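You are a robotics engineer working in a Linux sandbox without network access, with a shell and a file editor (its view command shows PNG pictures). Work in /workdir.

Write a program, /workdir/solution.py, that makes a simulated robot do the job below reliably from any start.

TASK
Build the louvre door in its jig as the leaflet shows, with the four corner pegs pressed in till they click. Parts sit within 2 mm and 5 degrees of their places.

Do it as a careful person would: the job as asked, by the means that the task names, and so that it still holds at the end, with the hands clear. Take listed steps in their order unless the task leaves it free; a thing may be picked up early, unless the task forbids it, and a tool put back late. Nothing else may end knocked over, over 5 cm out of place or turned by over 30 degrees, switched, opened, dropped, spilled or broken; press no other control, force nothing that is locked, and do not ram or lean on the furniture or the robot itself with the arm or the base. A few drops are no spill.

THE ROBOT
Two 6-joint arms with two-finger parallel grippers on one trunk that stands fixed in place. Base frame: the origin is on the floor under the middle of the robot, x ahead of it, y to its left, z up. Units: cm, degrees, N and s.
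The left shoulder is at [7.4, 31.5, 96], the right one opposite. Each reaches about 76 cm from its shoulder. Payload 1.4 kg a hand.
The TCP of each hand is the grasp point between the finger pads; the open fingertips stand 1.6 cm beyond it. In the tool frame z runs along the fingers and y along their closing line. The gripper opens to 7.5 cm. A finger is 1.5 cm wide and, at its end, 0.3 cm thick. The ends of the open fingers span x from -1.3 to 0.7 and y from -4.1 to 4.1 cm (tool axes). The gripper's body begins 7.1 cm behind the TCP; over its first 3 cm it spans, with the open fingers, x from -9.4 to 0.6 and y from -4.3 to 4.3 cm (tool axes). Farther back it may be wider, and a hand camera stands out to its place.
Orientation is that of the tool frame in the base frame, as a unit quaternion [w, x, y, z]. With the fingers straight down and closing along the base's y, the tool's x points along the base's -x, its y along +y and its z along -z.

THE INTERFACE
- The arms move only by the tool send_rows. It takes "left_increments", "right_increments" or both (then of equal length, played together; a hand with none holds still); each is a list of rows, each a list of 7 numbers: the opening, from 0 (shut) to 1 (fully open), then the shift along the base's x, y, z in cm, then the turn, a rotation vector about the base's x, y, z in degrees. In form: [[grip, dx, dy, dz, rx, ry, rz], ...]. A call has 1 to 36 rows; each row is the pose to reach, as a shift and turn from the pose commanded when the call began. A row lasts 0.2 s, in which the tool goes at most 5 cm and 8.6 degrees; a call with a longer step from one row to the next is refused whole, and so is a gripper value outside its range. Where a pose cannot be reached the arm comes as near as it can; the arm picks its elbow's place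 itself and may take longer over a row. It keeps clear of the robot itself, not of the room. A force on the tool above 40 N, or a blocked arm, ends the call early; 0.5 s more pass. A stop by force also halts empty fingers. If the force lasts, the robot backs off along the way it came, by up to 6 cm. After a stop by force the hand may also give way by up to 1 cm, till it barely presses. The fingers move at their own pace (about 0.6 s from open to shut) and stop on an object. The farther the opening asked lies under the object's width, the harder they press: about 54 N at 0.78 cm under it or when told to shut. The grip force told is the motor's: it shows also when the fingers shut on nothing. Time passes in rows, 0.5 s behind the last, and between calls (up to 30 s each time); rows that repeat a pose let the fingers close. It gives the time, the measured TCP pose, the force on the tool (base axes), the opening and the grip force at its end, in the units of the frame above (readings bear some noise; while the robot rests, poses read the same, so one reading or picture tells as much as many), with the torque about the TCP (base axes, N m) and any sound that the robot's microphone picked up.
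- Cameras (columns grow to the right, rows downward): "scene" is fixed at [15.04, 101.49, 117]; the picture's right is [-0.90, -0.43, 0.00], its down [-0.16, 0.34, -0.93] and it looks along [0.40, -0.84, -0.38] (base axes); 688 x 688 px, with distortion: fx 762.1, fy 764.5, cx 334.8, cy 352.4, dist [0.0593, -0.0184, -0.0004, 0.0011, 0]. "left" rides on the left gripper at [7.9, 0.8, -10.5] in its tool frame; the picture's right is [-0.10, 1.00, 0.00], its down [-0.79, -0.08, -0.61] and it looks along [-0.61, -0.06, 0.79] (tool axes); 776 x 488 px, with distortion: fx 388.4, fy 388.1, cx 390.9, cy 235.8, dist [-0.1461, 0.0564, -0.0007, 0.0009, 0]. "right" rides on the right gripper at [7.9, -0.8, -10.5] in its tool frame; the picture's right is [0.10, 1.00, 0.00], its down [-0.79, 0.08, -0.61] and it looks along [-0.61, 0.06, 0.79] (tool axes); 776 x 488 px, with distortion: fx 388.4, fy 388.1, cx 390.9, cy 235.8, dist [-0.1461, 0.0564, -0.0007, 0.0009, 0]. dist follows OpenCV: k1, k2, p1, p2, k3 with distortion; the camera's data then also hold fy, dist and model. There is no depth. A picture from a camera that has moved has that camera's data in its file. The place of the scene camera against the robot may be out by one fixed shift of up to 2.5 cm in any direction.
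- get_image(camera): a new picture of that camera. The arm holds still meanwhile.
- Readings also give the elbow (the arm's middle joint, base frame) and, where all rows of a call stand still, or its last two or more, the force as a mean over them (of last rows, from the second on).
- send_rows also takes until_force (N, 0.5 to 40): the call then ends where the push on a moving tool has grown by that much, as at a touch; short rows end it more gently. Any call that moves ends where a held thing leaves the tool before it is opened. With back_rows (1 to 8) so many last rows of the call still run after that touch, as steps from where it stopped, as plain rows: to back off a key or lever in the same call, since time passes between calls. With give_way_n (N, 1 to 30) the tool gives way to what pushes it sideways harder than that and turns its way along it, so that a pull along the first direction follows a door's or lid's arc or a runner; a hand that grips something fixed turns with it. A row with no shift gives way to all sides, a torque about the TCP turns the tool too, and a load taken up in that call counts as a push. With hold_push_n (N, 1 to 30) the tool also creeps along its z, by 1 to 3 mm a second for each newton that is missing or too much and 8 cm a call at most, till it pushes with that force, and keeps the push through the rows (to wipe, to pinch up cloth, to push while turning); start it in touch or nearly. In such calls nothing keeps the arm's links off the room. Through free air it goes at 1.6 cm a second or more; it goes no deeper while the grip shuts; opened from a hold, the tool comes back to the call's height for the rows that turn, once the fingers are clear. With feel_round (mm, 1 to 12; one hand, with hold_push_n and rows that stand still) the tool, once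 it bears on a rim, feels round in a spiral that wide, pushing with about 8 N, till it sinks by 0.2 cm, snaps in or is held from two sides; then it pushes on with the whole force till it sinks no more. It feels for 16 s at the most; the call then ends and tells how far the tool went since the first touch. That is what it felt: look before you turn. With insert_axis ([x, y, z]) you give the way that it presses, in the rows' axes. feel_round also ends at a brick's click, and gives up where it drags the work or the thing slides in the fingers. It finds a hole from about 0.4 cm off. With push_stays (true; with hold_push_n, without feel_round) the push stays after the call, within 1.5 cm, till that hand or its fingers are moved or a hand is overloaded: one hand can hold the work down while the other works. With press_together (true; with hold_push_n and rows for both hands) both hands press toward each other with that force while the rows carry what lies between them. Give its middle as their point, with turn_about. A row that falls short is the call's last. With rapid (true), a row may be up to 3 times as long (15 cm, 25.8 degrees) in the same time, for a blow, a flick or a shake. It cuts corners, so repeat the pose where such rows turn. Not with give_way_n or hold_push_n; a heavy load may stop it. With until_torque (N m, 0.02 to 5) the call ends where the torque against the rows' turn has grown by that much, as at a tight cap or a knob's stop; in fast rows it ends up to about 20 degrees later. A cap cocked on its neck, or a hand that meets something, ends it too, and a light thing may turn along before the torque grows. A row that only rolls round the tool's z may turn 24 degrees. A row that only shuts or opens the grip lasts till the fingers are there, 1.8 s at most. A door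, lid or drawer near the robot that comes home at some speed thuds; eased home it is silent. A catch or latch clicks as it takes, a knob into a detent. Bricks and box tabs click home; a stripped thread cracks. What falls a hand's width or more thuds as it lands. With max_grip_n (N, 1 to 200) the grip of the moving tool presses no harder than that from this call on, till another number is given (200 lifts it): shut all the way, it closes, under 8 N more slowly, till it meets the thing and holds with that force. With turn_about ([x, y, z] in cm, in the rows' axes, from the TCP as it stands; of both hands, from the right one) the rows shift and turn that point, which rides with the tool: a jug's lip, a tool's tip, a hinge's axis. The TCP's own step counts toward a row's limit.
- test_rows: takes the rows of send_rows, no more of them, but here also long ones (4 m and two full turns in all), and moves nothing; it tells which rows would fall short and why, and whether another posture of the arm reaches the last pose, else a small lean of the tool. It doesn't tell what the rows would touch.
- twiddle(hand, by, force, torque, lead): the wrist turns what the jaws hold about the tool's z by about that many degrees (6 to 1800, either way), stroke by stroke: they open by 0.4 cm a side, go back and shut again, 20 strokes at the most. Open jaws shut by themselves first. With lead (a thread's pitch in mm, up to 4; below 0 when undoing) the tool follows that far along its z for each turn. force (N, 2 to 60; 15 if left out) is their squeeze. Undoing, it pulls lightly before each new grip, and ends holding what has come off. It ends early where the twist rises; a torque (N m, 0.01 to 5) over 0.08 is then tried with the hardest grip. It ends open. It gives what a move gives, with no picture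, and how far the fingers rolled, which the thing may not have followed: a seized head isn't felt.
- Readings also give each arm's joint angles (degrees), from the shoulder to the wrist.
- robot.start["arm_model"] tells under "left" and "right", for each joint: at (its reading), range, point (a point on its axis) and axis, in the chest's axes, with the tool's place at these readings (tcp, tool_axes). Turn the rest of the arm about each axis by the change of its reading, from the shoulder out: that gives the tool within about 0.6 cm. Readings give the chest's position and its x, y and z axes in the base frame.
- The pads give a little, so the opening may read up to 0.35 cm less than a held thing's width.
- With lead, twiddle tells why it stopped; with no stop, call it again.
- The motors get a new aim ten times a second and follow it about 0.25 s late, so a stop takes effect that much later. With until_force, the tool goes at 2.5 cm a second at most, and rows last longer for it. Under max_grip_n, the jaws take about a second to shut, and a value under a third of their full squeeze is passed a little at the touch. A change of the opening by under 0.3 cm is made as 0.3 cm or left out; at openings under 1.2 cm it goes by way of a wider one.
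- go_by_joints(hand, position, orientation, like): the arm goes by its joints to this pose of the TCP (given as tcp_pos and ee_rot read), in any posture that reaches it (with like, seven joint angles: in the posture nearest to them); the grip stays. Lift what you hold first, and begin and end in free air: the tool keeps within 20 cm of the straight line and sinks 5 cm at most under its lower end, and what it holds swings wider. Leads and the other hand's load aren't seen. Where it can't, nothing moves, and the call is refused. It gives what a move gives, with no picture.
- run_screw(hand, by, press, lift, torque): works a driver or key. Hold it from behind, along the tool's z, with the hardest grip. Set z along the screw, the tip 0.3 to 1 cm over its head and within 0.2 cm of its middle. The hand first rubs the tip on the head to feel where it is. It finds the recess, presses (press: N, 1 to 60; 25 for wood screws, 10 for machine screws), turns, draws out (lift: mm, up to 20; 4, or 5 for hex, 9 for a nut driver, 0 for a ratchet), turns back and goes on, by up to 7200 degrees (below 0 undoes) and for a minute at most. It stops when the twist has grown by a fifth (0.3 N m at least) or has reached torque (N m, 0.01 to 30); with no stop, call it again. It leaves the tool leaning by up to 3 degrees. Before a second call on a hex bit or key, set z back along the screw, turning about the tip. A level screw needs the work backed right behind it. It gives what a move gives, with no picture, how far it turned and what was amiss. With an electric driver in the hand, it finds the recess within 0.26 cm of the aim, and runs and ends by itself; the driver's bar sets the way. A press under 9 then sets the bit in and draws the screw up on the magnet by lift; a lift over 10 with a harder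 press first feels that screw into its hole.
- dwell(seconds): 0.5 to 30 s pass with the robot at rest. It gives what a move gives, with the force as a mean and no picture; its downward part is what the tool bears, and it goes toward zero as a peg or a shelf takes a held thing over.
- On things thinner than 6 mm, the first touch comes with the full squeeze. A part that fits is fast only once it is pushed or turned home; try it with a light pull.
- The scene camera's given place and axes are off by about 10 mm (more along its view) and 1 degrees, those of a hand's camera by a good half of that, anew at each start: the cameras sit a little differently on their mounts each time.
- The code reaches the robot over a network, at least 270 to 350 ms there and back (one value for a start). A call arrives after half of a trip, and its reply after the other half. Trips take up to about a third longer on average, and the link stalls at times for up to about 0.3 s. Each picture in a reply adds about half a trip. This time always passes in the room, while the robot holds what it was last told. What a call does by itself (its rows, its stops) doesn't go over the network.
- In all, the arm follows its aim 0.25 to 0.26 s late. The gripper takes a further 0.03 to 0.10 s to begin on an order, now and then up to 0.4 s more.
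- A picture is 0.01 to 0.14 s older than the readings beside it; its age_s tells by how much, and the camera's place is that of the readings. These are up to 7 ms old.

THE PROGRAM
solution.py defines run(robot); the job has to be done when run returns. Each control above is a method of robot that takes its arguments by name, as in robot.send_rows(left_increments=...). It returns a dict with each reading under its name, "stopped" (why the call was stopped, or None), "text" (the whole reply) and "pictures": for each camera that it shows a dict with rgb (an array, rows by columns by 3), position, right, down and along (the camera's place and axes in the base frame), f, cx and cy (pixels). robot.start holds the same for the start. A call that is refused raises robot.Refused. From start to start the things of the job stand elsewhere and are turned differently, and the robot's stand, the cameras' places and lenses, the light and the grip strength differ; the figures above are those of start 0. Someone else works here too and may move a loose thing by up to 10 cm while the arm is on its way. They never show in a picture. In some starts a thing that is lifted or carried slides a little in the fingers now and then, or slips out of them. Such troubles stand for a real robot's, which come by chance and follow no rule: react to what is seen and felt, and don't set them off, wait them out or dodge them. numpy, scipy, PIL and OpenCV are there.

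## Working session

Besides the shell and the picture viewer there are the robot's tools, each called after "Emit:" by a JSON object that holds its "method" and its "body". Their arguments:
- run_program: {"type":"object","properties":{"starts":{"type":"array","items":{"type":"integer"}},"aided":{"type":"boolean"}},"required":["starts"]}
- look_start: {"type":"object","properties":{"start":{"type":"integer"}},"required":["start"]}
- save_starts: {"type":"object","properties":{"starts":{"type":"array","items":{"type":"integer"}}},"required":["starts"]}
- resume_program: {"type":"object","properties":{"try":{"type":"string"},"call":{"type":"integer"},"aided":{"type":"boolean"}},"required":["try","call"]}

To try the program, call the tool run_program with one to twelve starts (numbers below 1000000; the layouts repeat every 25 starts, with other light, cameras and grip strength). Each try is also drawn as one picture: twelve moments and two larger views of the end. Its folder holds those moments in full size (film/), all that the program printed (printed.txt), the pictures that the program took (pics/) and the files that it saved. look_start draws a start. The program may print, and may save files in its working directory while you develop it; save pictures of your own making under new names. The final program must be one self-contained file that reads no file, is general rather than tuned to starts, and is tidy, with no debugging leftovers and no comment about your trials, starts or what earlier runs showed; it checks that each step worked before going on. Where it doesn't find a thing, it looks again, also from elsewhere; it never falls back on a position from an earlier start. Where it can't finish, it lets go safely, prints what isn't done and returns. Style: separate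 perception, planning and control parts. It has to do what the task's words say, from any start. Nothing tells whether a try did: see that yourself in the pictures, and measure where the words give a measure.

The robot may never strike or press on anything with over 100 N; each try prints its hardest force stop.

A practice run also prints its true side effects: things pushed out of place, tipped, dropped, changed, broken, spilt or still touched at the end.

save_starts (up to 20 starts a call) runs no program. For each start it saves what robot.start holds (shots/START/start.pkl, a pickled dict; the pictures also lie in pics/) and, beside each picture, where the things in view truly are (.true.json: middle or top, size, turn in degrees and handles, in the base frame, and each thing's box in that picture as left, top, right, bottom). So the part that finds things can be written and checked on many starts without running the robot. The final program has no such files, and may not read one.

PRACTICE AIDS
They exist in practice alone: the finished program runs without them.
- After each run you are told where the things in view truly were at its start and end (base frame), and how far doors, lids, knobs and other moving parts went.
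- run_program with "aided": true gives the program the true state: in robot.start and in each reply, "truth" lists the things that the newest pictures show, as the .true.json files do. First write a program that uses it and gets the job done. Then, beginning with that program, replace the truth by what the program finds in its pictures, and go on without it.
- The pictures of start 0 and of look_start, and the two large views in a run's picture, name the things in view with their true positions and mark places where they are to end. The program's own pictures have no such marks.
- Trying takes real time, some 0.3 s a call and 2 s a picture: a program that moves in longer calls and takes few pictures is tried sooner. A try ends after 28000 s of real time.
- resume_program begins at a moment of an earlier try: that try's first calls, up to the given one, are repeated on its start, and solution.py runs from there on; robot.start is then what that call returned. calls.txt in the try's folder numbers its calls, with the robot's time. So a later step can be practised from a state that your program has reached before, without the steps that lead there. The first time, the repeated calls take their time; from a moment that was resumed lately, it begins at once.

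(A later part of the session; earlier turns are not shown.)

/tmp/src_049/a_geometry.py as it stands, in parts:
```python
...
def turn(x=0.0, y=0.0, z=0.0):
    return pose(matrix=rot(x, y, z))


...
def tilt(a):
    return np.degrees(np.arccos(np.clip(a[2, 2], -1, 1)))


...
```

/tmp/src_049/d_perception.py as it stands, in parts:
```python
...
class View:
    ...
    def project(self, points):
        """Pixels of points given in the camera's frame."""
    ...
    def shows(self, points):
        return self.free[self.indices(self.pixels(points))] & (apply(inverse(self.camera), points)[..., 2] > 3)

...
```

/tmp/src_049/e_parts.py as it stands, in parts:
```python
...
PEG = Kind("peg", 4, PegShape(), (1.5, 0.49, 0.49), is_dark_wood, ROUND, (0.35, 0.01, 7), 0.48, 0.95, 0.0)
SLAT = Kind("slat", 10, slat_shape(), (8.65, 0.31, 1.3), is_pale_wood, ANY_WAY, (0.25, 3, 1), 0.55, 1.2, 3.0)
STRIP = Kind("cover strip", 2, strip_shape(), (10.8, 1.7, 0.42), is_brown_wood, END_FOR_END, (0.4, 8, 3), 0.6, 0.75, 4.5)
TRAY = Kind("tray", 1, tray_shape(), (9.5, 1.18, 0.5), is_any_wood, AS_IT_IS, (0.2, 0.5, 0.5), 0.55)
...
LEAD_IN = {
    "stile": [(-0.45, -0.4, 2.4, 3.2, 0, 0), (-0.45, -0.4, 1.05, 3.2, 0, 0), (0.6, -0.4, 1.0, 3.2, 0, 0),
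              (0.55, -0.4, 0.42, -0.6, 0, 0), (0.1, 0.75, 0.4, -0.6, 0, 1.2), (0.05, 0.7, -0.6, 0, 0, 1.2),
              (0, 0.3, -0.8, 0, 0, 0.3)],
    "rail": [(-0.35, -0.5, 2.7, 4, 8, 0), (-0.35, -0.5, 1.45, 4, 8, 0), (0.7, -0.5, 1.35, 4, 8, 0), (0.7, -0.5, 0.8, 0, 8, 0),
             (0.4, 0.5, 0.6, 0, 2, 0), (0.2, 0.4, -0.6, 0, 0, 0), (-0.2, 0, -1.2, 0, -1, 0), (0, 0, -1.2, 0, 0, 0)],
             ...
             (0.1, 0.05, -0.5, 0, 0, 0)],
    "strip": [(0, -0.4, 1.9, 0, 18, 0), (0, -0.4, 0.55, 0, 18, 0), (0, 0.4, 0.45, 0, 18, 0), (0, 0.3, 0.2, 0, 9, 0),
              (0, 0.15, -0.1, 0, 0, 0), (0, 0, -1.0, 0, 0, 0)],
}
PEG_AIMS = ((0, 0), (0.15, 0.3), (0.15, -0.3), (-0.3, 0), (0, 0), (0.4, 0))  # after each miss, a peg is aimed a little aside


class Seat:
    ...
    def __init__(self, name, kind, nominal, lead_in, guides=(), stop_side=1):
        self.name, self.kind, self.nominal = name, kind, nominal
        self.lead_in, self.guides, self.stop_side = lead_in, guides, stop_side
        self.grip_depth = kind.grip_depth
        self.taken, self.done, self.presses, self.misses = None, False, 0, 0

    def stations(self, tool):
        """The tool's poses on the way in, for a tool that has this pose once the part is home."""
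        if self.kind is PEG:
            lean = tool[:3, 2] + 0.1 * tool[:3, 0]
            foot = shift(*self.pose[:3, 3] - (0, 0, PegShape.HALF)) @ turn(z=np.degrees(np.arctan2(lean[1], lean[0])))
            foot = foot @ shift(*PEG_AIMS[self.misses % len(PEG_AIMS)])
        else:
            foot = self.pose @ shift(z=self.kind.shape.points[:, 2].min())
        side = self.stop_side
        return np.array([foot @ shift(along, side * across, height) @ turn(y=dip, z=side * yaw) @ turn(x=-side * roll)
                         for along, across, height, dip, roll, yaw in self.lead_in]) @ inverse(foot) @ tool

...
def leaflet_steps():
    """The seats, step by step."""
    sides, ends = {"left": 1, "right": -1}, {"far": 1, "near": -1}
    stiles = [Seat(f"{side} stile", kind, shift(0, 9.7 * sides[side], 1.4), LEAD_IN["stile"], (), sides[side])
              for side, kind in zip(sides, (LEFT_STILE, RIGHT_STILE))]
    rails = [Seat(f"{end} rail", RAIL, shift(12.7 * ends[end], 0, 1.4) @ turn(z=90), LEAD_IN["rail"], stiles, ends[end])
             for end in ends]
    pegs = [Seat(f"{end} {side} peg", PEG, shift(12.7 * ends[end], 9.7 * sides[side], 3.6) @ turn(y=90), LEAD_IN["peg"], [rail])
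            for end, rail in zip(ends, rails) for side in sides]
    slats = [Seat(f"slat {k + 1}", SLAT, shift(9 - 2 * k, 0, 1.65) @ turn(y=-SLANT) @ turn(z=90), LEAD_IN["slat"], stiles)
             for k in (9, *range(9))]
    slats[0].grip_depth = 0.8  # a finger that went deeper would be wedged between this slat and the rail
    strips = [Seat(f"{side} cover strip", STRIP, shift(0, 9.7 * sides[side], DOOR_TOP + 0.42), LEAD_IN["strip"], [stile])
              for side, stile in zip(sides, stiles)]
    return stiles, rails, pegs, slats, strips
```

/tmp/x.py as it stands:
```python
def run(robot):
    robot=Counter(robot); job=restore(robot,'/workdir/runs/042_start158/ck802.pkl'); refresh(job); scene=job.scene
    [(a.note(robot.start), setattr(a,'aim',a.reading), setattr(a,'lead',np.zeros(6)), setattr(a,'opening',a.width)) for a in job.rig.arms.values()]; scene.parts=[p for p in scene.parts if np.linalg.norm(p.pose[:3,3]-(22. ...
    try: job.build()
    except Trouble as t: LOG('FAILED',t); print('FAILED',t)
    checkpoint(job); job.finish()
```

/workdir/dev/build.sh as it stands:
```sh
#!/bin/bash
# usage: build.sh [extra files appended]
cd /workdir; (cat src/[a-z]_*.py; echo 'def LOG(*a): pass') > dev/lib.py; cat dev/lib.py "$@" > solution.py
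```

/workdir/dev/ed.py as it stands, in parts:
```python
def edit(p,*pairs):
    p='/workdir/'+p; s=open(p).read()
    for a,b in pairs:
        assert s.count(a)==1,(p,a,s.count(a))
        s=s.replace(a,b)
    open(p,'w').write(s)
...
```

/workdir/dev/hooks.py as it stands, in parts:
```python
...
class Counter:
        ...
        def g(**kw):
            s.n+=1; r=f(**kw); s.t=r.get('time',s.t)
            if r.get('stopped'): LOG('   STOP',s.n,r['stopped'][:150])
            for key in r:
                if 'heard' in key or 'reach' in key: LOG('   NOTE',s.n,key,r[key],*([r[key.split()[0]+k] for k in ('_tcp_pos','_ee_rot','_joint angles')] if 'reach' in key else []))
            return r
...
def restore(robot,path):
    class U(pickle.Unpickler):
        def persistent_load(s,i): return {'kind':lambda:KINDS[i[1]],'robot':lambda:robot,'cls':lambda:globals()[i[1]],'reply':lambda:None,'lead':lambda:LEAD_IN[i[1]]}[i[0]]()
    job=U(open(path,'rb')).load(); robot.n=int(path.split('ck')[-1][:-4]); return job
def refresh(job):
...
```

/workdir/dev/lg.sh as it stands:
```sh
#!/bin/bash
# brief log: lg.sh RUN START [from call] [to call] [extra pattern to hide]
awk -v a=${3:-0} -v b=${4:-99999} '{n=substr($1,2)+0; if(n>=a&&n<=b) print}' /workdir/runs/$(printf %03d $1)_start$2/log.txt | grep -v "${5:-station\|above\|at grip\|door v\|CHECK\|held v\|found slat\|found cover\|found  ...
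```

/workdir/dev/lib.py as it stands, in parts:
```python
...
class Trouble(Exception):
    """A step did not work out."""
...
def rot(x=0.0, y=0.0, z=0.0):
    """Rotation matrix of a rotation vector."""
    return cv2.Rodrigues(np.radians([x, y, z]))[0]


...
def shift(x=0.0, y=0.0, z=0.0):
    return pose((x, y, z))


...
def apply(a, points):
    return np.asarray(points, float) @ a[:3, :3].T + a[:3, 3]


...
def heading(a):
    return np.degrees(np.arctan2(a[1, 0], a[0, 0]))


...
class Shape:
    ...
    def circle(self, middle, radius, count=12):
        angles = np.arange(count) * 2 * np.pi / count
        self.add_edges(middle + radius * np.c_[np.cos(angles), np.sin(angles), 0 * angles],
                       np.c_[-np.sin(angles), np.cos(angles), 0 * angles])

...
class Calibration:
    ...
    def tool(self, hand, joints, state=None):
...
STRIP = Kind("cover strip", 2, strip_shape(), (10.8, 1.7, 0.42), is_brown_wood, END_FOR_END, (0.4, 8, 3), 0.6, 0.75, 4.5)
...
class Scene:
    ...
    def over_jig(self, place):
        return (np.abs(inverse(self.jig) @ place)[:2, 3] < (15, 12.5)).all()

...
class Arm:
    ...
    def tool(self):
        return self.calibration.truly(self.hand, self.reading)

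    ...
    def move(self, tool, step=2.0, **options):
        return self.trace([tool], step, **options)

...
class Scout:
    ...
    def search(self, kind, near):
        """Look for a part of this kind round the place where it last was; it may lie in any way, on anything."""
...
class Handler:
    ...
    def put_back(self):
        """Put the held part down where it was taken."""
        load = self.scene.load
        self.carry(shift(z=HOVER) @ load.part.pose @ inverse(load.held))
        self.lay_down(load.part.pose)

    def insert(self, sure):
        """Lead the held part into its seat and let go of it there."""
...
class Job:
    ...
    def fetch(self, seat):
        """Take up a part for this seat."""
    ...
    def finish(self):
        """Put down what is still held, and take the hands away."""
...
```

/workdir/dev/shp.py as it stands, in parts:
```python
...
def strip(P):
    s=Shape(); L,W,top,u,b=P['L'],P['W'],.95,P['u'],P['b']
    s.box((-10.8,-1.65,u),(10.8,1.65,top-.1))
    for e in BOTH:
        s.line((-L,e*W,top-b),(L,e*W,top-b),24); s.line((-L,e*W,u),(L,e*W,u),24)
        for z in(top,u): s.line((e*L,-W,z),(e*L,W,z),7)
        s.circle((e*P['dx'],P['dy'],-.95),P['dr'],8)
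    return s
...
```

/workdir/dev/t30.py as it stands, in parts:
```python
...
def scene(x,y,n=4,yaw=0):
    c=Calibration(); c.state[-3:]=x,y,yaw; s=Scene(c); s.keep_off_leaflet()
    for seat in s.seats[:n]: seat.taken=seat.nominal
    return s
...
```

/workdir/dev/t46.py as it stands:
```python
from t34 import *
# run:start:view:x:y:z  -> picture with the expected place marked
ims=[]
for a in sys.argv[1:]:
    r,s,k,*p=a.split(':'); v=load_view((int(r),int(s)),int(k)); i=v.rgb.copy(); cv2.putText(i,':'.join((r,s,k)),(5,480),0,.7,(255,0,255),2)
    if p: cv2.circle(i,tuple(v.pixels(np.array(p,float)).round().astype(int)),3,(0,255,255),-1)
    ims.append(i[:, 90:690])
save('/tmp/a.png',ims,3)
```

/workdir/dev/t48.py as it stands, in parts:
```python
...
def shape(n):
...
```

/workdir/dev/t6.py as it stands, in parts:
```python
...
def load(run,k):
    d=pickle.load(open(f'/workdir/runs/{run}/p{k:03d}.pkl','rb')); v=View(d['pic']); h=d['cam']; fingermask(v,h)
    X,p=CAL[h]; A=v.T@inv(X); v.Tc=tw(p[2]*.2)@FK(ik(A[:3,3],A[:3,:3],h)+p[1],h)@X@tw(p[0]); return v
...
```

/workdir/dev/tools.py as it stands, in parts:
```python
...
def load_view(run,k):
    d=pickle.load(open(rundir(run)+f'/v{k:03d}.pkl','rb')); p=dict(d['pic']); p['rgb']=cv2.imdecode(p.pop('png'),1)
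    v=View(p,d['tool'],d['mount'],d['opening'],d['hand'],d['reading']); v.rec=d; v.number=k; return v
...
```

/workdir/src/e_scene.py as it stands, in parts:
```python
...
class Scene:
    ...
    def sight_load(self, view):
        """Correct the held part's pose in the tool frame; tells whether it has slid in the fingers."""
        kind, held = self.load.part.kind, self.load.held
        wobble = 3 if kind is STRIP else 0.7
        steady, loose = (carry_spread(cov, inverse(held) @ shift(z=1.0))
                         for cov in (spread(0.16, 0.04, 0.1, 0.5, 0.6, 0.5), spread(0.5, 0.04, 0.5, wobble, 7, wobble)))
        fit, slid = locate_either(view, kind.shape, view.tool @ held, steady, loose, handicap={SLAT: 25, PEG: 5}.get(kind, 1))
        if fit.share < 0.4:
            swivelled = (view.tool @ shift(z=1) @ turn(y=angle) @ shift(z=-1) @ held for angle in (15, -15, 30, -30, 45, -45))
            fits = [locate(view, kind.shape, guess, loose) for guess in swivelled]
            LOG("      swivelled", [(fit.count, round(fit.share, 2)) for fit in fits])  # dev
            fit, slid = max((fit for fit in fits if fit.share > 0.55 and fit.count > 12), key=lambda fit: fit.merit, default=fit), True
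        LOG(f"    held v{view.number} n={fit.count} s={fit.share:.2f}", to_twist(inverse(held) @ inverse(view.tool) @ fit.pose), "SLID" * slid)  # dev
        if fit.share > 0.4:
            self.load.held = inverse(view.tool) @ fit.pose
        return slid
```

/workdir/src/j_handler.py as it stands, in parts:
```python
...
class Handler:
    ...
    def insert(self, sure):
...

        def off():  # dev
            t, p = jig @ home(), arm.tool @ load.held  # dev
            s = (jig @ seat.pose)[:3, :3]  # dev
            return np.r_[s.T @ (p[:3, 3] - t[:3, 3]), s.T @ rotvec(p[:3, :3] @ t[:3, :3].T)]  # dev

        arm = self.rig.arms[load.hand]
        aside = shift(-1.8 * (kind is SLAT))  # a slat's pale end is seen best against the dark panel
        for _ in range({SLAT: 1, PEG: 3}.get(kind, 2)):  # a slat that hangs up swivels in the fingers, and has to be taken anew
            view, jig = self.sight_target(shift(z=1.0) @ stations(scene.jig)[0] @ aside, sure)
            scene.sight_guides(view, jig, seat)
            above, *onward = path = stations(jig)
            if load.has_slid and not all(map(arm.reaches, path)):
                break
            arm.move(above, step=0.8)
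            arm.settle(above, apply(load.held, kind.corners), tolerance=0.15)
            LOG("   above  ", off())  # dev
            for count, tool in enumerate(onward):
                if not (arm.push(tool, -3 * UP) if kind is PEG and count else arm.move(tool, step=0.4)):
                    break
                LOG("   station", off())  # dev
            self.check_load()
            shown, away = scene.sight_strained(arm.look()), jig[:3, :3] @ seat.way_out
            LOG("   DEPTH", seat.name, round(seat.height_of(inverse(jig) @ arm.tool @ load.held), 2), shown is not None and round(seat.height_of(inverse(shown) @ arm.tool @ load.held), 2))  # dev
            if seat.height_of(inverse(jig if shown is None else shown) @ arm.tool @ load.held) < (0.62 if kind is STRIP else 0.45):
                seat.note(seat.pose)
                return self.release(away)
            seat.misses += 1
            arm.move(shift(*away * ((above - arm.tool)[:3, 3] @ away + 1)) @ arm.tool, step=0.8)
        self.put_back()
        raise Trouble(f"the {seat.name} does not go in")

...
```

```bash
cd /workdir; f=$(ls shots/*/pics/*left*.true.json | head -1); python3 -c "
import json,sys
d=json.load(open('$f')); print(type(d)); print(json.dumps(d[:2] if isinstance(d,list) else d)[:900])"; cat dev/res.sh; ls runs/051_start163/ck* runs/051_start143/ck* runs/051_start175/ck* | tr '\n' ' ' | sed 's/runs\/051_//g'
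```

```text
<class 'dict'>
{"time_s": 0.0, "things": [{"name": "louvre jig", "centre": [48.6, 13.2, 75.8], "size": [26.6, 32.2, 3.6], "yaw": 93.0, "tilt": 0, "foot_top_z": [74.0, 77.6], "box": [20, 187, 244, 379]}, {"name": "left slotted stile", "centre": [52.5, -5.5, 76.3], "size": [3.6, 29.0, 2.8], "yaw": -90.0, "tilt": 0, "foot_top_z": [74.9, 77.7], "box": [8, 252, 139, 378]}, {"name": "lapped rail", "centre": [52.5, -18.5, 76.3], "size": [23.0, 3.6, 2.8], "yaw": 0.0, "tilt": 0, "foot_top_z": [74.9, 77.7], "box": [-13, 297, 68, 378]}, {"name": "cover strip", "centre": [50.2, 60.4, 76.0], "size": [3.4, 21.6, 1.9], "yaw": -88.0, "tilt": 0, "foot_top_z": [75.1, 77.0], "box": [476, 216, 504, 337]}, {"name": "right slotted stile", "centre": [52.5, -11.9, 76.3], "size": [3.6, 29.0, 2.8], "yaw": -90.0, "tilt": 0, "foot_top_z": [74.9, 77.7], "box": [-13, 256, 111, 380]}, {"name": "lapped rail", "centre": [52.5, -24.9, 
#!/bin/bash
# res.sh RUN START CALL [python code run on job before going on]
cd /workdir
cat > /tmp/x.py <<EOT
def run(robot):
    robot=Counter(robot); job=restore(robot,'/workdir/runs/$(printf %03d $1)_start$2/ck$3.pkl'); refresh(job); scene=job.scene
    $4
    try: job.build()
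    except Trouble as t: LOG('FAILED',t); print('FAILED',t)
    checkpoint(job); job.finish()
EOT
dev/build.sh dev/hooks.py /tmp/x.py
start143/ck110.pkl start143/ck138.pkl start143/ck165.pkl start143/ck196.pkl start143/ck299.pkl start143/ck355.pkl start143/ck430.pkl start143/ck485.pkl start143/ck510.pkl start143/ck53.pkl start143/ck536.pkl start143/ck562.pkl start143/ck588.pkl start143/ck614.pkl start143/ck640.pkl start143/ck667.pkl start143/ck698.pkl start143/ck726.pkl start143/ck759.pkl start143/ck831.pkl start143/ck859.pkl start163/ck1036.pkl start163/ck128.pkl start163/ck157.pkl start163/ck183.pkl start163/ck214.pkl start163/ck315.pkl start163/ck370.pkl start163/ck447.pkl start163/ck503.pkl start163/ck529.pkl start163/ck53.pkl start163/ck556.pkl start163/ck584.pkl start163/ck613.pkl start163/ck644.pkl start163/ck675.pkl start163/ck703.pkl start163/ck729.pkl start163/ck758.pkl start163/ck842.pkl start163/ck915.pkl start175/ck1102.pkl start175/ck1131.pkl start175/ck254.pkl start175/ck285.pkl start175/ck332.pkl start175/ck375.pkl start175/ck487.pkl start175/ck53.pkl start175/ck555.pkl start175/ck637.pkl start175/ck706.pkl start175/ck732.pkl start175/ck762.pkl start175/ck788.pkl start175/ck817.pkl start175/ck846.pkl start175/ck877.pkl start175/ck904.pkl start175/ck931.pkl start175/ck961.pkl start175/ck989.pkl 
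```

```bash
cd /workdir; cat > dev/xs.py <<'E'
def true_off(job, seat):
    robot=job.rig.arms['left'].robot; load=job.scene.load; arm=job.rig.arms[load.hand]
    things=robot.get_image(camera=load.hand)['truth']
    things=things['things'] if isinstance(things,dict) else things
    at=(arm.tool@load.held)[:3,3]
    strips=[t for t in things if t['name']=='cover strip']; stiles=[t for t in things if t['name']==seat.name.split()[0]+' slotted stile']
    if not strips or not stiles: return 'not listed'
    s=min(strips,key=lambda t:np.linalg.norm(np.array(t['centre'])-at)); g=stiles[0]
    d=rot(z=-heading(job.scene.jig))@(np.array(s['centre'])-g['centre'])-(0,0,1.4)
    return f"TRUE {d} yaw {(s['yaw']-g['yaw']+90)%180-90:.0f} tilt {s['tilt']} foot {s['foot_top_z'][0]-g['foot_top_z'][1]:.1f}"
def trials(job, seat, count):
    global LOG
    plain=LOG; scene=job.scene
    def log(*a):
        if isinstance(a[0],str) and a[0].strip() in ('station','above'): a=a+(true_off(job,seat),)
        plain(*a)
    LOG=log
    def keep(away):
        arm=job.rig.arms[scene.load.hand]; arm.move(arm.tool); arm.move(shift(z=3)@arm.tool,step=0.6); seat.taken=None
        job.handler.put_back(); raise Trouble('GOOD')
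    release=job.handler.release
    def rel(away):
        if scene.load.part.kind is STRIP and scene.over_jig(job.rig.arms[scene.load.hand].tool): return keep(away)
        return release(away)
    job.handler.release=rel
    for _ in range(count):
        try:
            if scene.load is None: job.fetch(seat)
            job.handler.insert(False)
        except Lost as lost:
            LOG('LOST',lost); job.scout.search(lost.kind,lost.near)
        except Trouble as t: LOG('TROUBLE',t)
    job.handler.release=release; LOG=plain
def run(robot):
    robot=Counter(robot); job=restore(robot,CK); refresh(job); scene=job.scene
    for seat in scene.steps[-1]: trials(job,seat,COUNT)
    job.finish()
E
echo "CK,COUNT='/workdir/runs/051_start163/ck842.pkl',4" > /tmp/c.py; dev/build.sh dev/hooks.py /tmp/c.py dev/xs.py
```

```text
(no output)
```

Emit:
{"method": "resume_program", "body": {"try": "051_start163", "call": 842, "aided": true}}

```text
start 163: the program ran to its end; ended at 2138 s after 395 calls; force stops 0; side effects: none; picture: runs/052_start163/film.png
truly, at the start (base frame, cm): louvre jig middle [52.5, 4.0, 75.8], turned -90.0 degrees; left slotted stile middle [52.5, -15.5, 76.3], turned -90.0 degrees; lapped rail middle [52.5, -28.5, 76.3], turned 0.0 degrees; cover strip middle [53.3, 49.9, 76.0], turned -89.0 degrees; right slotted stile middle [52.5, -21.9, 76.3], turned -90.0 degrees; lapped rail middle [52.5, -34.9, 76.3], turned 0.0 degrees; cover strip middle [53.4, 44.1, 76.0], turned -89.0 degrees; louvre slat middle [39.6, 32.0, 76.4], turned -89.0 degrees; louvre slat middle [42.7, 32.0, 76.4], turned -89.0 degrees; louvre slat middle [45.8, 32.1, 76.4], turned -89.0 degrees; louvre slat middle [48.9, 32.1, 76.4],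 turned -89.0 degrees; louvre slat middle [52.0, 32.2, 76.4], turned -89.0 degrees; louvre slat middle [55.1, 32.2, 76.4], turned -89.0 degrees; louvre slat middle [58.2, 32.3, 76.4], turned -89.0 degrees; louvre slat middle [61.3, 32.3, 76.4], turned -89.0 degrees; louvre slat middle [64.4, 32.4, 76.4], turned -89.0 degrees
truly, at the end (base frame, cm): louvre jig middle [43.6, 3.3, 75.7], turned -93.0 degrees; left slotted stile middle [44.0, 13.0, 77.9], turned -93.0 degrees; lapped rail middle [56.3, 2.7, 78.0], turned 87.0 degrees; cover strip middle [52.3, 49.7, 76.0], turned -90.0 degrees; right slotted stile middle [43.1, -6.4, 77.9], turned -93.0 degrees; lapped rail middle [30.9, 4.0, 77.8], turned 87.0 degrees; cover strip middle [54.2, 43.4, 76.4], turned -88.0 degrees; louvre slat middle [34.6, 3.8, 78.0], turned 87.0 degrees; louvre slat middle [52.5, 2.9, 78.1], turned 87.0 degrees; louvre slat middle [50.5, 3.0, 78.1], turned 87.0 degrees; louvre slat middle [48.5, 3.1, 78.1], turned 87.0 degrees; louvre slat middle [46.5, 3.2, 78.1], turned 87.0 degrees; louvre slat middle [44.6, 3.3, 78.1], turned 87.0 degrees; louvre slat middle [42.6, 3.4, 78.1], turned -93.0 degrees; louvre slat middle [40.6, 3.5, 78.0], turned -93.0 degrees; louvre slat middle [38.6, 3.6, 78.0], turned 87.0 degrees
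```

```bash
cd /workdir; dev/lg.sh 52 163 0 9999 "either\|haul\|in seat\|door v\|at grip\|part v\|found\|laid\|strained" | cut -c1-150 | sed 's/\[[0-9]*\] //' | head -150
```

```text
== left cover strip left cost 2.1 to seat [52.76 44.01 76.52] roll 0 held [-4.51 0. 1.72] [-1. 0. 0.09]
held v2 n=25 s=0.89 [-0.27 0.05 0.17 1.84 -1.68 0.96] SLID
above [ -0.05 0.08 1.77 -17.77 0.11 0.18] TRUE [-0.49 -0.13 1.9 ] yaw -1 tilt 19 foot 0.2
station [ 0.09 0.02 0.85 -17.97 -0.56 0.06] TRUE [-0.29 -0.12 1.1 ] yaw -1 tilt 19 foot -0.5
station [ 0.17 0.65 0.79 -18.36 -0.6 -0.06] TRUE [-0.23 0.49 1. ] yaw -1 tilt 20 foot -0.6
station [ 0.29 0.24 0.62 -9.77 -0.77 0.05] TRUE [-0.11 0.19 0.8 ] yaw -1 tilt 11 foot -0.6
station [ 0.36 0.05 0.3 -0.33 -0.75 0.4 ] TRUE [0. 0. 0.5] yaw 0 tilt 2 foot -0.7
station [ 0.33 0.03 0.18 -0.45 -0.64 0.4 ] TRUE [0. 0. 0.5] yaw 0 tilt 2 foot -0.7
DEPTH left cover strip 0.31 0.44
held v5 n=29 s=0.91 [-0.06 -0.11 0.09 1.04 1.56 -0.75] SLID
TROUBLE GOOD
== left cover strip left cost 2.1 to seat [52.75 43.64 76.56] roll 0 held [-4.51 0. 1.72] [-1. 0. 0.09]
held v9 n=26 s=0.93 [-0.28 0.06 0.41 4.13 0.32 0.05] SLID
above [ 0.06 0.03 1.82 -17.84 0.09 -0.26] TRUE [-0.38 -0.32 1.9 ] yaw 0 tilt 21 foot 0.1
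station [ 0.05 0.07 1. -18.21 0.2 -0.16] TRUE [-0.38 -0.32 1.1 ] yaw 0 tilt 22 foot -0.6
station [ 0.11 0.42 1.02 -19.43 0.36 -0.08] TRUE [-0.3 -0.02 1.2 ] yaw 0 tilt 23 foot -0.6
station [ 0.02 0.15 0.89 -10.67 0.15 -0.03] TRUE [-0.29 -0.12 1. ] yaw 0 tilt 14 foot -0.6
station [ 0.08 -0.12 0.86 -1.52 -0.01 -0.31] TRUE [-0.28 -0.32 1. ] yaw 0 tilt 5 foot -0.3
station [ 0.1 -0.16 0.75 -1.52 -0. -0.31] TRUE [-0.28 -0.32 1. ] yaw 0 tilt 5 foot -0.3
DEPTH left cover strip 0.82 1.1
held v12 n=26 s=0.93 [ 0.01 -0.01 0.01 0.06 0.09 -0.05] 
above [ 0.16 0.07 1.93 -18.15 -0.3 0.38] TRUE [-0.39 -0.12 1.8 ] yaw 0 tilt 22 foot 0.1
station [ 0.06 0.16 1.05 -18.28 -0.18 0.49] TRUE [-0.29 -0.22 1.1 ] yaw 0 tilt 22 foot -0.6
station [ 0.06 0.25 1.13 -19.34 -0.26 -0. ] TRUE [-0.39 -0.12 1.2 ] yaw 0 tilt 23 foot -0.6
station [ 0.04 -0.03 0.94 -11.06 -0.13 0.05] TRUE [-0.28 -0.32 1. ] yaw 0 tilt 15 foot -0.6
station [ 0.1 -0.23 0.93 -1.45 -0.48 -0.08] TRUE [-0.27 -0.42 1. ] yaw 0 tilt 6 foot -0.3
station [ 0.13 -0.24 0.84 -1.45 -0.48 -0.08] TRUE [-0.27 -0.42 1. ] yaw 0 tilt 6 foot -0.3
DEPTH left cover strip 0.97 1.16
held v15 n=27 s=0.93 [ 0. 0.01 -0.03 0.05 0.37 0.05] 
TROUBLE the left cover strip does not go in
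== left cover strip left cost 2.1 to seat [52.99 43.5 76.61] roll 0 held [-4.51 -0. 1.72] [-1. -0. 0.09]
held v19 n=16 s=1.00 [ 0. 0. 0. 0. 0.26 -0.39] 
above [ -0.02 0.04 1.76 -18.05 0.1 -0.06] TRUE [-0.7 -0.04 1.9 ] yaw 0 tilt 18 foot 0.3
station [ 0.07 0.02 0.86 -18.25 -0.34 -0.07] TRUE [-0.6 -0.04 1. ] yaw 0 tilt 18 foot -0.6
station [ 0.1 0.4 0.85 -19. -0.16 0.26] TRUE [-0.61 0.16 1. ] yaw 0 tilt 19 foot -0.7
station [ 0.09 0.18 0.79 -10.41 -0.04 -0.05] TRUE [-0.51 0.07 1. ] yaw 0 tilt 10 foot -0.4
station [ 0.08 -0.08 0.77 -0.58 -0.27 -0.55] TRUE [-0.59 -0.14 1. ] yaw 0 tilt 1 foot -0.2
station [ 0.13 -0.09 0.69 -0.7 -0.39 -0.44] TRUE [-0.59 -0.14 0.9 ] yaw 0 tilt 1 foot -0.2
DEPTH left cover strip 0.78 0.99
held v22 n=16 s=1.00 [ 0. 0.02 -0.03 0.04 0.89 0.14] SLID
above [ 0.02 0.04 1.74 -17.84 -0.11 0.15] TRUE [-0.6 -0.04 1.9 ] yaw 0 tilt 18 foot 0.2
station [ 0.02 0.05 0.9 -17.94 -0.22 0.03] TRUE [-0.7 -0.04 1.1 ] yaw 0 tilt 18 foot -0.7
station [ 0.14 0.55 0.92 -18.56 -0.27 0.01] TRUE [-0.62 0.26 1.1 ] yaw 0 tilt 19 foot -0.7
station [ 0.1 0.28 0.87 -10.31 -0.38 0.09] TRUE [-0.61 0.16 1.1 ] yaw 0 tilt 10 foot -0.5
station [ 0.1 0.02 0.77 -0.5 -0.42 -0.22] TRUE [-0.6 -0.04 1. ] yaw 0 tilt 1 foot -0.2
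station [ 0.12 -0.01 0.7 -0.39 -0.3 -0.21] TRUE [-0.6 -0.04 0.9 ] yaw 0 tilt 1 foot -0.2
DEPTH left cover strip 0.78 0.97
held v25 n=15 s=1.00 [ 0. 0.02 0. -0.01 0.33 0.16] 
TROUBLE the left cover strip does not go in
== left cover strip left cost 2.1 to seat [52.88 43.41 76.64] roll 0 held [-4.51 -0. 1.72] [-1. 0. 0.09]
held v29 n=31 s=0.91 [-0.06 0.13 0.13 3.37 0.55 1.04] SLID
above [ 0.08 0.1 1.81 -17.93 0.17 0.08] TRUE [-0.29 -0.22 1.9 ] yaw 0 tilt 21 foot 0.1
station [ 0.04 0.03 0.92 -18.03 -0.04 0.08] TRUE [-0.29 -0.22 1. ] yaw 0 tilt 21 foot -0.7
station [ 0.2 0.62 0.8 -18.54 -0.3 0.3 ] TRUE [-0.22 0.29 0.9 ] yaw 0 tilt 22 foot -0.9
station [ 0.29 0.41 0.58 -9.67 -0.48 0.17] TRUE [-0.11 0.19 0.6 ] yaw 0 tilt 13 foot -1.0
station [ 0.22 0.14 0.33 -0.42 -0.61 0.05] TRUE [-0.1 -0.01 0.4 ] yaw 0 tilt 4 foot -1.0
station [ 0.21 0.07 0.23 -0.3 -0.6 0.06] TRUE [-0.1 -0.01 0.4 ] yaw 0 tilt 4 foot -1.0
DEPTH left cover strip 0.35 0.46
held v32 n=30 s=0.91 [ 0. -0. 0.02 0.06 0.14 -0.19] 
TROUBLE GOOD
== right cover strip left cost 2.4 to seat [52.89 43.26 76.64] roll 0 held [-4.51 0. 1.72] [-1. -0. 0.09]
held v36 n=19 s=0.76 [-0.25 0.03 0.33 0.21 -1.4 0.06] SLID
above [ 0.08 0.04 1.77 -18.02 0.08 0.11] TRUE [-0.19 -0.21 1.6 ] yaw 0 tilt 18 foot -0.1
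station [ 0.21 0.05 1.05 -18.35 -0.38 -0.02] TRUE [ 0.01 -0.1 0.9 ] yaw 0 tilt 18 foot -0.6
station [ 0.25 0.24 1.08 -19.29 -0.63 -0.4 ] TRUE [0. 0. 0.9] yaw 0 tilt 19 foot -0.7
station [ 0.16 0.22 0.72 -10.26 -0.11 -0.38] TRUE [-0.01 0.1 0.6 ] yaw 0 tilt 11 foot -0.8
station [ 0.18 0.05 0.39 -0.94 0.05 -0.24] TRUE [0. 0. 0.3] yaw 0 tilt 1 foot -0.9
station [ 0.16 -0.05 0.35 -0.7 -0.06 -0.24] TRUE [0. 0. 0.2] yaw 0 tilt 1 foot -0.9
DEPTH right cover strip 0.36 0.44
held v39 n=32 s=0.89 [-0.04 -0.06 -0.16 1.66 1.53 -0.61] SLID
TROUBLE GOOD
== right cover strip left cost 2.4 to seat [53.24 43.27 76.62] roll 0 held [-4.51 0. 1.72] [-1. 0. 0.09]
held v43 n=16 s=0.84 [-0.21 0.04 0.43 0.1 -1.38 0.09] SLID
above [ -0.04 0.13 1.76 -17.81 0.12 0.12] TRUE [-0.4 -0.03 1.6 ] yaw 0 tilt 18 foot -0.1
station [ 0.25 -0.05 1.12 -18.24 -0.46 0.09] TRUE [-0.09 -0.21 1. ] yaw 0 tilt 19 foot -0.6
station [ 0.3 0.15 1.2 -19.3 -0.6 0.07] TRUE [-0.09 -0.11 1. ] yaw 0 tilt 20 foot -0.5
station [ 0.17 0.19 0.81 -10.26 -0.28 -0.29] TRUE [-0.01 0.2 0.7 ] yaw 0 tilt 11 foot -0.7
station [ 0.18 -0.08 0.53 -0.7 -0.32 -0.4 ] TRUE [-0.01 0.1 0.4 ] yaw 0 tilt 1 foot -0.8
station [ 0.18 -0.09 0.44 -0.59 -0.21 -0.39] TRUE [-0.01 0.1 0.4 ] yaw 0 tilt 1 foot -0.8
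DEPTH right cover strip 0.5 0.68
held v46 n=16 s=0.89 [-0. -0. 0. 0. -0.07 -0.02] 
above [ -0.04 0.05 1.75 -17.95 0.22 0.15] TRUE [-0.4 -0.03 1.5 ] yaw 0 tilt 18 foot -0.2
station [ 0.22 0.01 1.11 -18.5 -0.48 0.24] TRUE [-0.09 -0.11 1. ] yaw 0 tilt 19 foot -0.6
station [ 0.31 0.2 1.25 -19.66 -0.73 0.09] TRUE [-0.1 -0.01 1. ] yaw 0 tilt 20 foot -0.6
station [ 0.22 0.23 0.9 -9.82 -0.39 -0.24] TRUE [-0.01 0.2 0.8 ] yaw 0 tilt 10 foot -0.6
station [ 0.15 0.02 0.53 -0.61 -0.56 -0.14] TRUE [-0.01 0.1 0.4 ] yaw 0 tilt 1 foot -0.7
station [ 0.2 -0.06 0.47 -0.72 -0.45 -0.14] TRUE [-0.01 0.1 0.4 ] yaw 0 tilt 1 foot -0.7
DEPTH right cover strip 0.6 0.65
held v49 n=17 s=0.94 [-0. -0. 0.02 -0. -0.19 -0.06] 
TROUBLE the right cover strip does not go in
== right cover strip left cost 2.3 to seat [53.74 43.31 76.64] roll 0 held [-4.51 -0. 1.72] [-1. -0. 0.09]
held v53 n=18 s=0.86 [-0.14 -0.02 0.41 0.7 -1.14 -0.77] SLID
above [ 0.07 -0.02 1.94 -18.04 0.09 0. ] TRUE [-0.19 -0.11 1.7 ] yaw 0 tilt 19 foot 0.1
station [ 0.1 -0.14 1.12 -18.57 -0.61 -0.02] TRUE [-0.09 -0.21 0.9 ] yaw 0 tilt 19 foot -0.7
station [ 0.26 0.28 1.1 -19.52 -0.87 -0.05] TRUE [-0.01 0.1 0.9 ] yaw 0 tilt 20 foot -0.8
station [ 0.16 0.17 0.72 -10.13 -0.36 -0.36] TRUE [-0.01 0.2 0.6 ] yaw 0 tilt 11 foot -0.8
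station [ 0.15 -0.06 0.42 -1.14 -0.48 -0.45] TRUE [-0.01 0.1 0.3 ] yaw 0 tilt 2 foot -0.9
station [ 0.17 -0.1 0.35 -1.15 -0.24 -0.45] TRUE [-0.01 0.1 0.2 ] yaw 0 tilt 2 foot -0.9
DEPTH right cover strip 0.44 0.52
held v56 n=17 s=0.85 [-0. 0.01 0.03 -0.01 -0.25 0.22] 
TROUBLE GOOD
== right cover strip left cost 2.3 to seat [53.89 43.18 76.64] roll 0 held [-4.51 0. 1.72] [-1. 0. 0.09]
held v60 n=20 s=0.77 [-0.28 0.07 0.49 2.61 -1.65 0.36] SLID
above [ 0.07 0.1 1.82 -17.97 -0.05 0.18] TRUE [-0.29 -0.12 1.5 ] yaw 0 tilt 21 foot -0.3
station [ 0.22 -0.05 1.17 -18.51 -0.63 0.17] TRUE [ 0.02 -0.3 1. ] yaw 0 tilt 21 foot -0.7
station [ 0.36 0.24 1.21 -19.47 -0.77 0.03] TRUE [ 0.01 -0.1 0.9 ] yaw 0 tilt 22 foot -0.8
station [ 0.15 0.27 0.78 -9.82 -0.58 -0.08] TRUE [-0.01 0.2 0.6 ] yaw 0 tilt 13 foot -0.9
station [ 0.17 0.02 0.54 -0.82 -0.77 -0.09] TRUE [-0.01 0.1 0.3 ] yaw 0 tilt 4 foot -0.9
station [ 0.16 -0.04 0.45 -0.82 -0.66 -0.09] TRUE [-0.01 0.1 0.3 ] yaw 0 tilt 4 foot -0.9
DEPTH right cover strip 0.64 0.75
held v63 n=18 s=0.75 [-0.01 -0. 0.03 0.02 -0.19 -0.17] 
above [ -0.05 0.1 1.77 -17.79 -0.05 -0.11] TRUE [-0.39 -0.12 1.5 ] yaw 0 tilt 21 foot -0.1
station [ 0.22 -0.1 1.12 -18.47 -0.4 -0.12] TRUE [-0.08 -0.31 1. ] yaw 0 tilt 21 foot -0.7
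station [ 0.32 0.16 1.15 -19.65 -0.43 -0.14] TRUE [ 0.01 -0.1 0.9 ] yaw 0 tilt 23 foot -0.8
station [ 0.18 0.27 0.76 -10.22 -0.45 -0.17] TRUE [-0.01 0.2 0.6 ] yaw 0 tilt 13 foot -0.9
station [ 0.16 0.05 0.46 -0.55 -0.27 -0.29] TRUE [-0.01 0.1 0.3 ] yaw 0 tilt 4 foot -0.9
station [ 0.16 -0. 0.45 -0.55 -0.27 -0.29] TRUE [-0.01 0.1 0.3 ] yaw 0 tilt 4 foot -0.9
DEPTH right cover strip 0.47 0.6
held v66 n=29 s=0.94 [-0.01 -0.1 -0.25 0.84 1.08 -0.66] SLID
TROUBLE GOOD
```

```bash
cd /workdir/dev; cat > t76.py <<'E'
from t34 import *
import sys
ims=[]
for a in sys.argv[1:]:
    run,s,k=map(int,a.split(':'))
    d=pickle.load(open(f'/workdir/runs/{run:03d}_start{s}/v{k:03d}.pkl','rb')); v=load_view((run,s),k)
    im=v.rgb.copy()
    if d['load'] is not None:
        pts=apply(v.tool@d['load'],STRIP.shape.points)
        for u in v.project(pts)[v.shows(pts)]: cv2.circle(im,tuple(np.round(u[:2]).astype(int)),1,(255,0,255),-1)
    ims.append(im[:330,150:650])
while len(ims)%3: ims.append(0*ims[0])
cv2.imwrite('/tmp/a.png',np.vstack([np.hstack(ims[i:i+3]) for i in range(0,len(ims),3)])[...,::-1])
E
grep -n "def project\|def pixels\|def shows" ../src/d_perception.py; python3 t46.py 52:163:2 52:163:9 52:163:19 52:163:36 52:163:43 51:163:210
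```

```text
88:    def project(self, points):
98:    def pixels(self, points):
106:    def shows(self, points):
```

View /tmp/a.png

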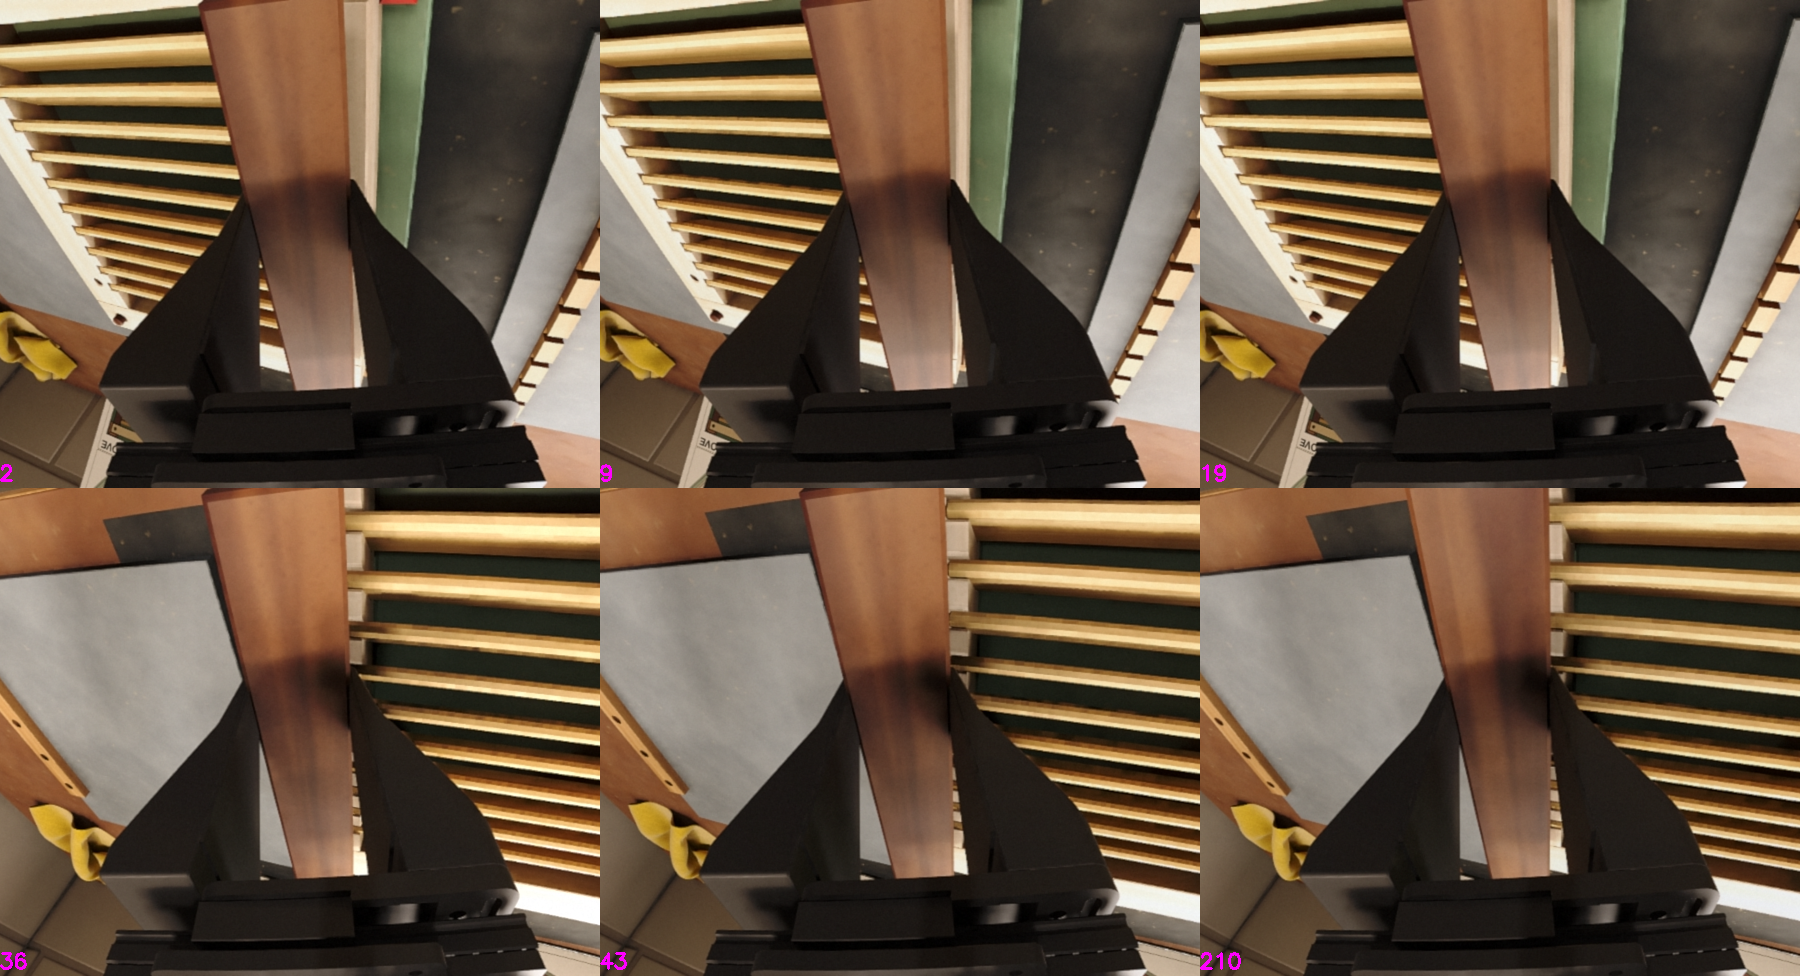

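```bash
cd /workdir; python3 - <<'E'
import sys; sys.path.insert(0,'dev')
from ed import *
edit('src/e_parts.py',
('(0.4, 8, 3), 0.6, 0.75, 4.5)','(0.4, 8, 3), 0.6, 0.68, 5.8)'),
('''PEG_AIMS = ((0, 0), (0.15, 0.3), (0.15, -0.3), (-0.3, 0), (0, 0), (0.4, 0))  # after each miss, a peg is aimed a little aside
''','''# After each miss, pegs and strips are aimed a little aside.
AIMS = {PEG: ((0, 0), (0.15, 0.3), (0.15, -0.3), (-0.3, 0), (0, 0), (0.4, 0)), STRIP: ((0, 0), (0.3, 0.1), (-0.3, 0.1))}
'''),
('''        self.grip_depth = kind.grip_depth
''','''        self.grip_depth, self.drop = kind.grip_depth, 0.7 if kind is STRIP else 0.45  # how high the part may be let go
'''),
('''            foot = foot @ shift(*PEG_AIMS[self.misses % len(PEG_AIMS)])
''',''),
('''        side = self.stop_side
        return np.array([foot @ shift(along, side * across, height) @ turn(y=dip, z=side * yaw) @ turn(x=-side * roll)
''','''        side, aims = self.stop_side, AIMS.get(self.kind, [(0, 0)])
        aim = foot @ shift(*aims[self.misses % len(aims)])
        return np.array([aim @ shift(along, side * across, height) @ turn(y=dip, z=side * yaw) @ turn(x=-side * roll)
'''),
('''    slats[0].grip_depth = 0.8  # a finger that went deeper would be wedged between this slat and the rail
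''','''    # A finger that went deep would be wedged between the nearest slat and the rail: that slat slides home by itself.
    slats[0].grip_depth, slats[0].drop, slats[0].lead_in = 0.8, 1.0, LEAD_IN["slat"][:-1] + [(0.1, 0.05, 0.45, 0, 0, 0)]
'''),
('(0, 0.4, 0.45, 0, 18, 0), (0, 0.3, 0.2, 0, 9, 0)','(0, 0.6, 0.5, 0, 18, 0), (0, 0.35, 0.2, 0, 9, 0)'))
edit('src/j_handler.py',
('< (0.62 if kind is STRIP else 0.45):','< seat.drop:'),
('{SLAT: 1, PEG: 3}.get(kind, 2)','{SLAT: 1, PEG: 3, STRIP: 3}.get(kind, 2)'))
edit('src/e_scene.py',
('wobble = 3 if kind is STRIP else 0.7','wobble = 3 if kind is STRIP and tilt(self.load.part.pose) > 20 else 0.7'))
E
grep -n "def tilt" -A4 src/a_geometry.py; dev/build.sh dev/hooks.py /tmp/c.py dev/xs.py; python3 dev/chk.py
```

```text
80:def tilt(a):
81-    return np.degrees(np.arccos(np.clip(a[2, 2], -1, 1)))
82-
83-
84-def level(a, z=None):
```

Emit:
{"method": "resume_program", "body": {"try": "051_start163", "call": 842, "aided": true}}

```text
start 163: the program ran to its end; ended at 2681 s after 182 calls; force stops 0; side effects: none; picture: runs/053_start163/film.png
truly, at the start (base frame, cm): louvre jig middle [52.5, 4.0, 75.8], turned -90.0 degrees; left slotted stile middle [52.5, -15.5, 76.3], turned -90.0 degrees; lapped rail middle [52.5, -28.5, 76.3], turned 0.0 degrees; cover strip middle [53.3, 49.9, 76.0], turned -89.0 degrees; right slotted stile middle [52.5, -21.9, 76.3], turned -90.0 degrees; lapped rail middle [52.5, -34.9, 76.3], turned 0.0 degrees; cover strip middle [53.4, 44.1, 76.0], turned -89.0 degrees; louvre slat middle [39.6, 32.0, 76.4], turned -89.0 degrees; louvre slat middle [42.7, 32.0, 76.4], turned -89.0 degrees; louvre slat middle [45.8, 32.1, 76.4], turned -89.0 degrees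; louvre slat middle [48.9, 32.1, 76.4], turned -89.0 degrees; louvre slat middle [52.0, 32.2, 76.4], turned -89.0 degrees; louvre slat middle [55.1, 32.2, 76.4], turned -89.0 degrees; louvre slat middle [58.2, 32.3, 76.4], turned -89.0 degrees; louvre slat middle [61.3, 32.3, 76.4], turned -89.0 degrees; louvre slat middle [64.4, 32.4, 76.4], turned -89.0 degrees
truly, at the end (base frame, cm): louvre jig middle [42.2, -8.5, 75.7], turned -91.0 degrees; lapped rail middle [54.9, -8.8, 78.0], turned 89.0 degrees; cover strip middle [40.9, 25.8, 77.1], turned -67.0 degrees; right slotted stile middle [42.0, -18.2, 77.9], turned -91.0 degrees; cover strip middle [52.3, 43.6, 74.9], turned -90.0 degrees; louvre slat middle [51.2, -8.8, 78.1], turned 89.0 degrees; louvre slat middle [49.2, -8.7, 78.1], turned 89.0 degrees; louvre slat middle [47.2, -8.7, 78.1], turned 89.0 degrees; louvre slat middle [45.2, -8.6, 78.1], turned 89.0 degrees; louvre slat middle [43.2, -8.6, 78.1], turned 89.0 degrees; louvre slat middle [41.2, -8.6, 78.1], turned -91.0 degrees; corner peg middle [54.7, -18.5, 78.5], turned -69.0 degrees; right louvre parts board middle [52.0, -36.6, 74.9], turned -91.0 degrees; left louvre parts board middle [44.3, 12.9, 78.4], turned -71.0 degrees
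```

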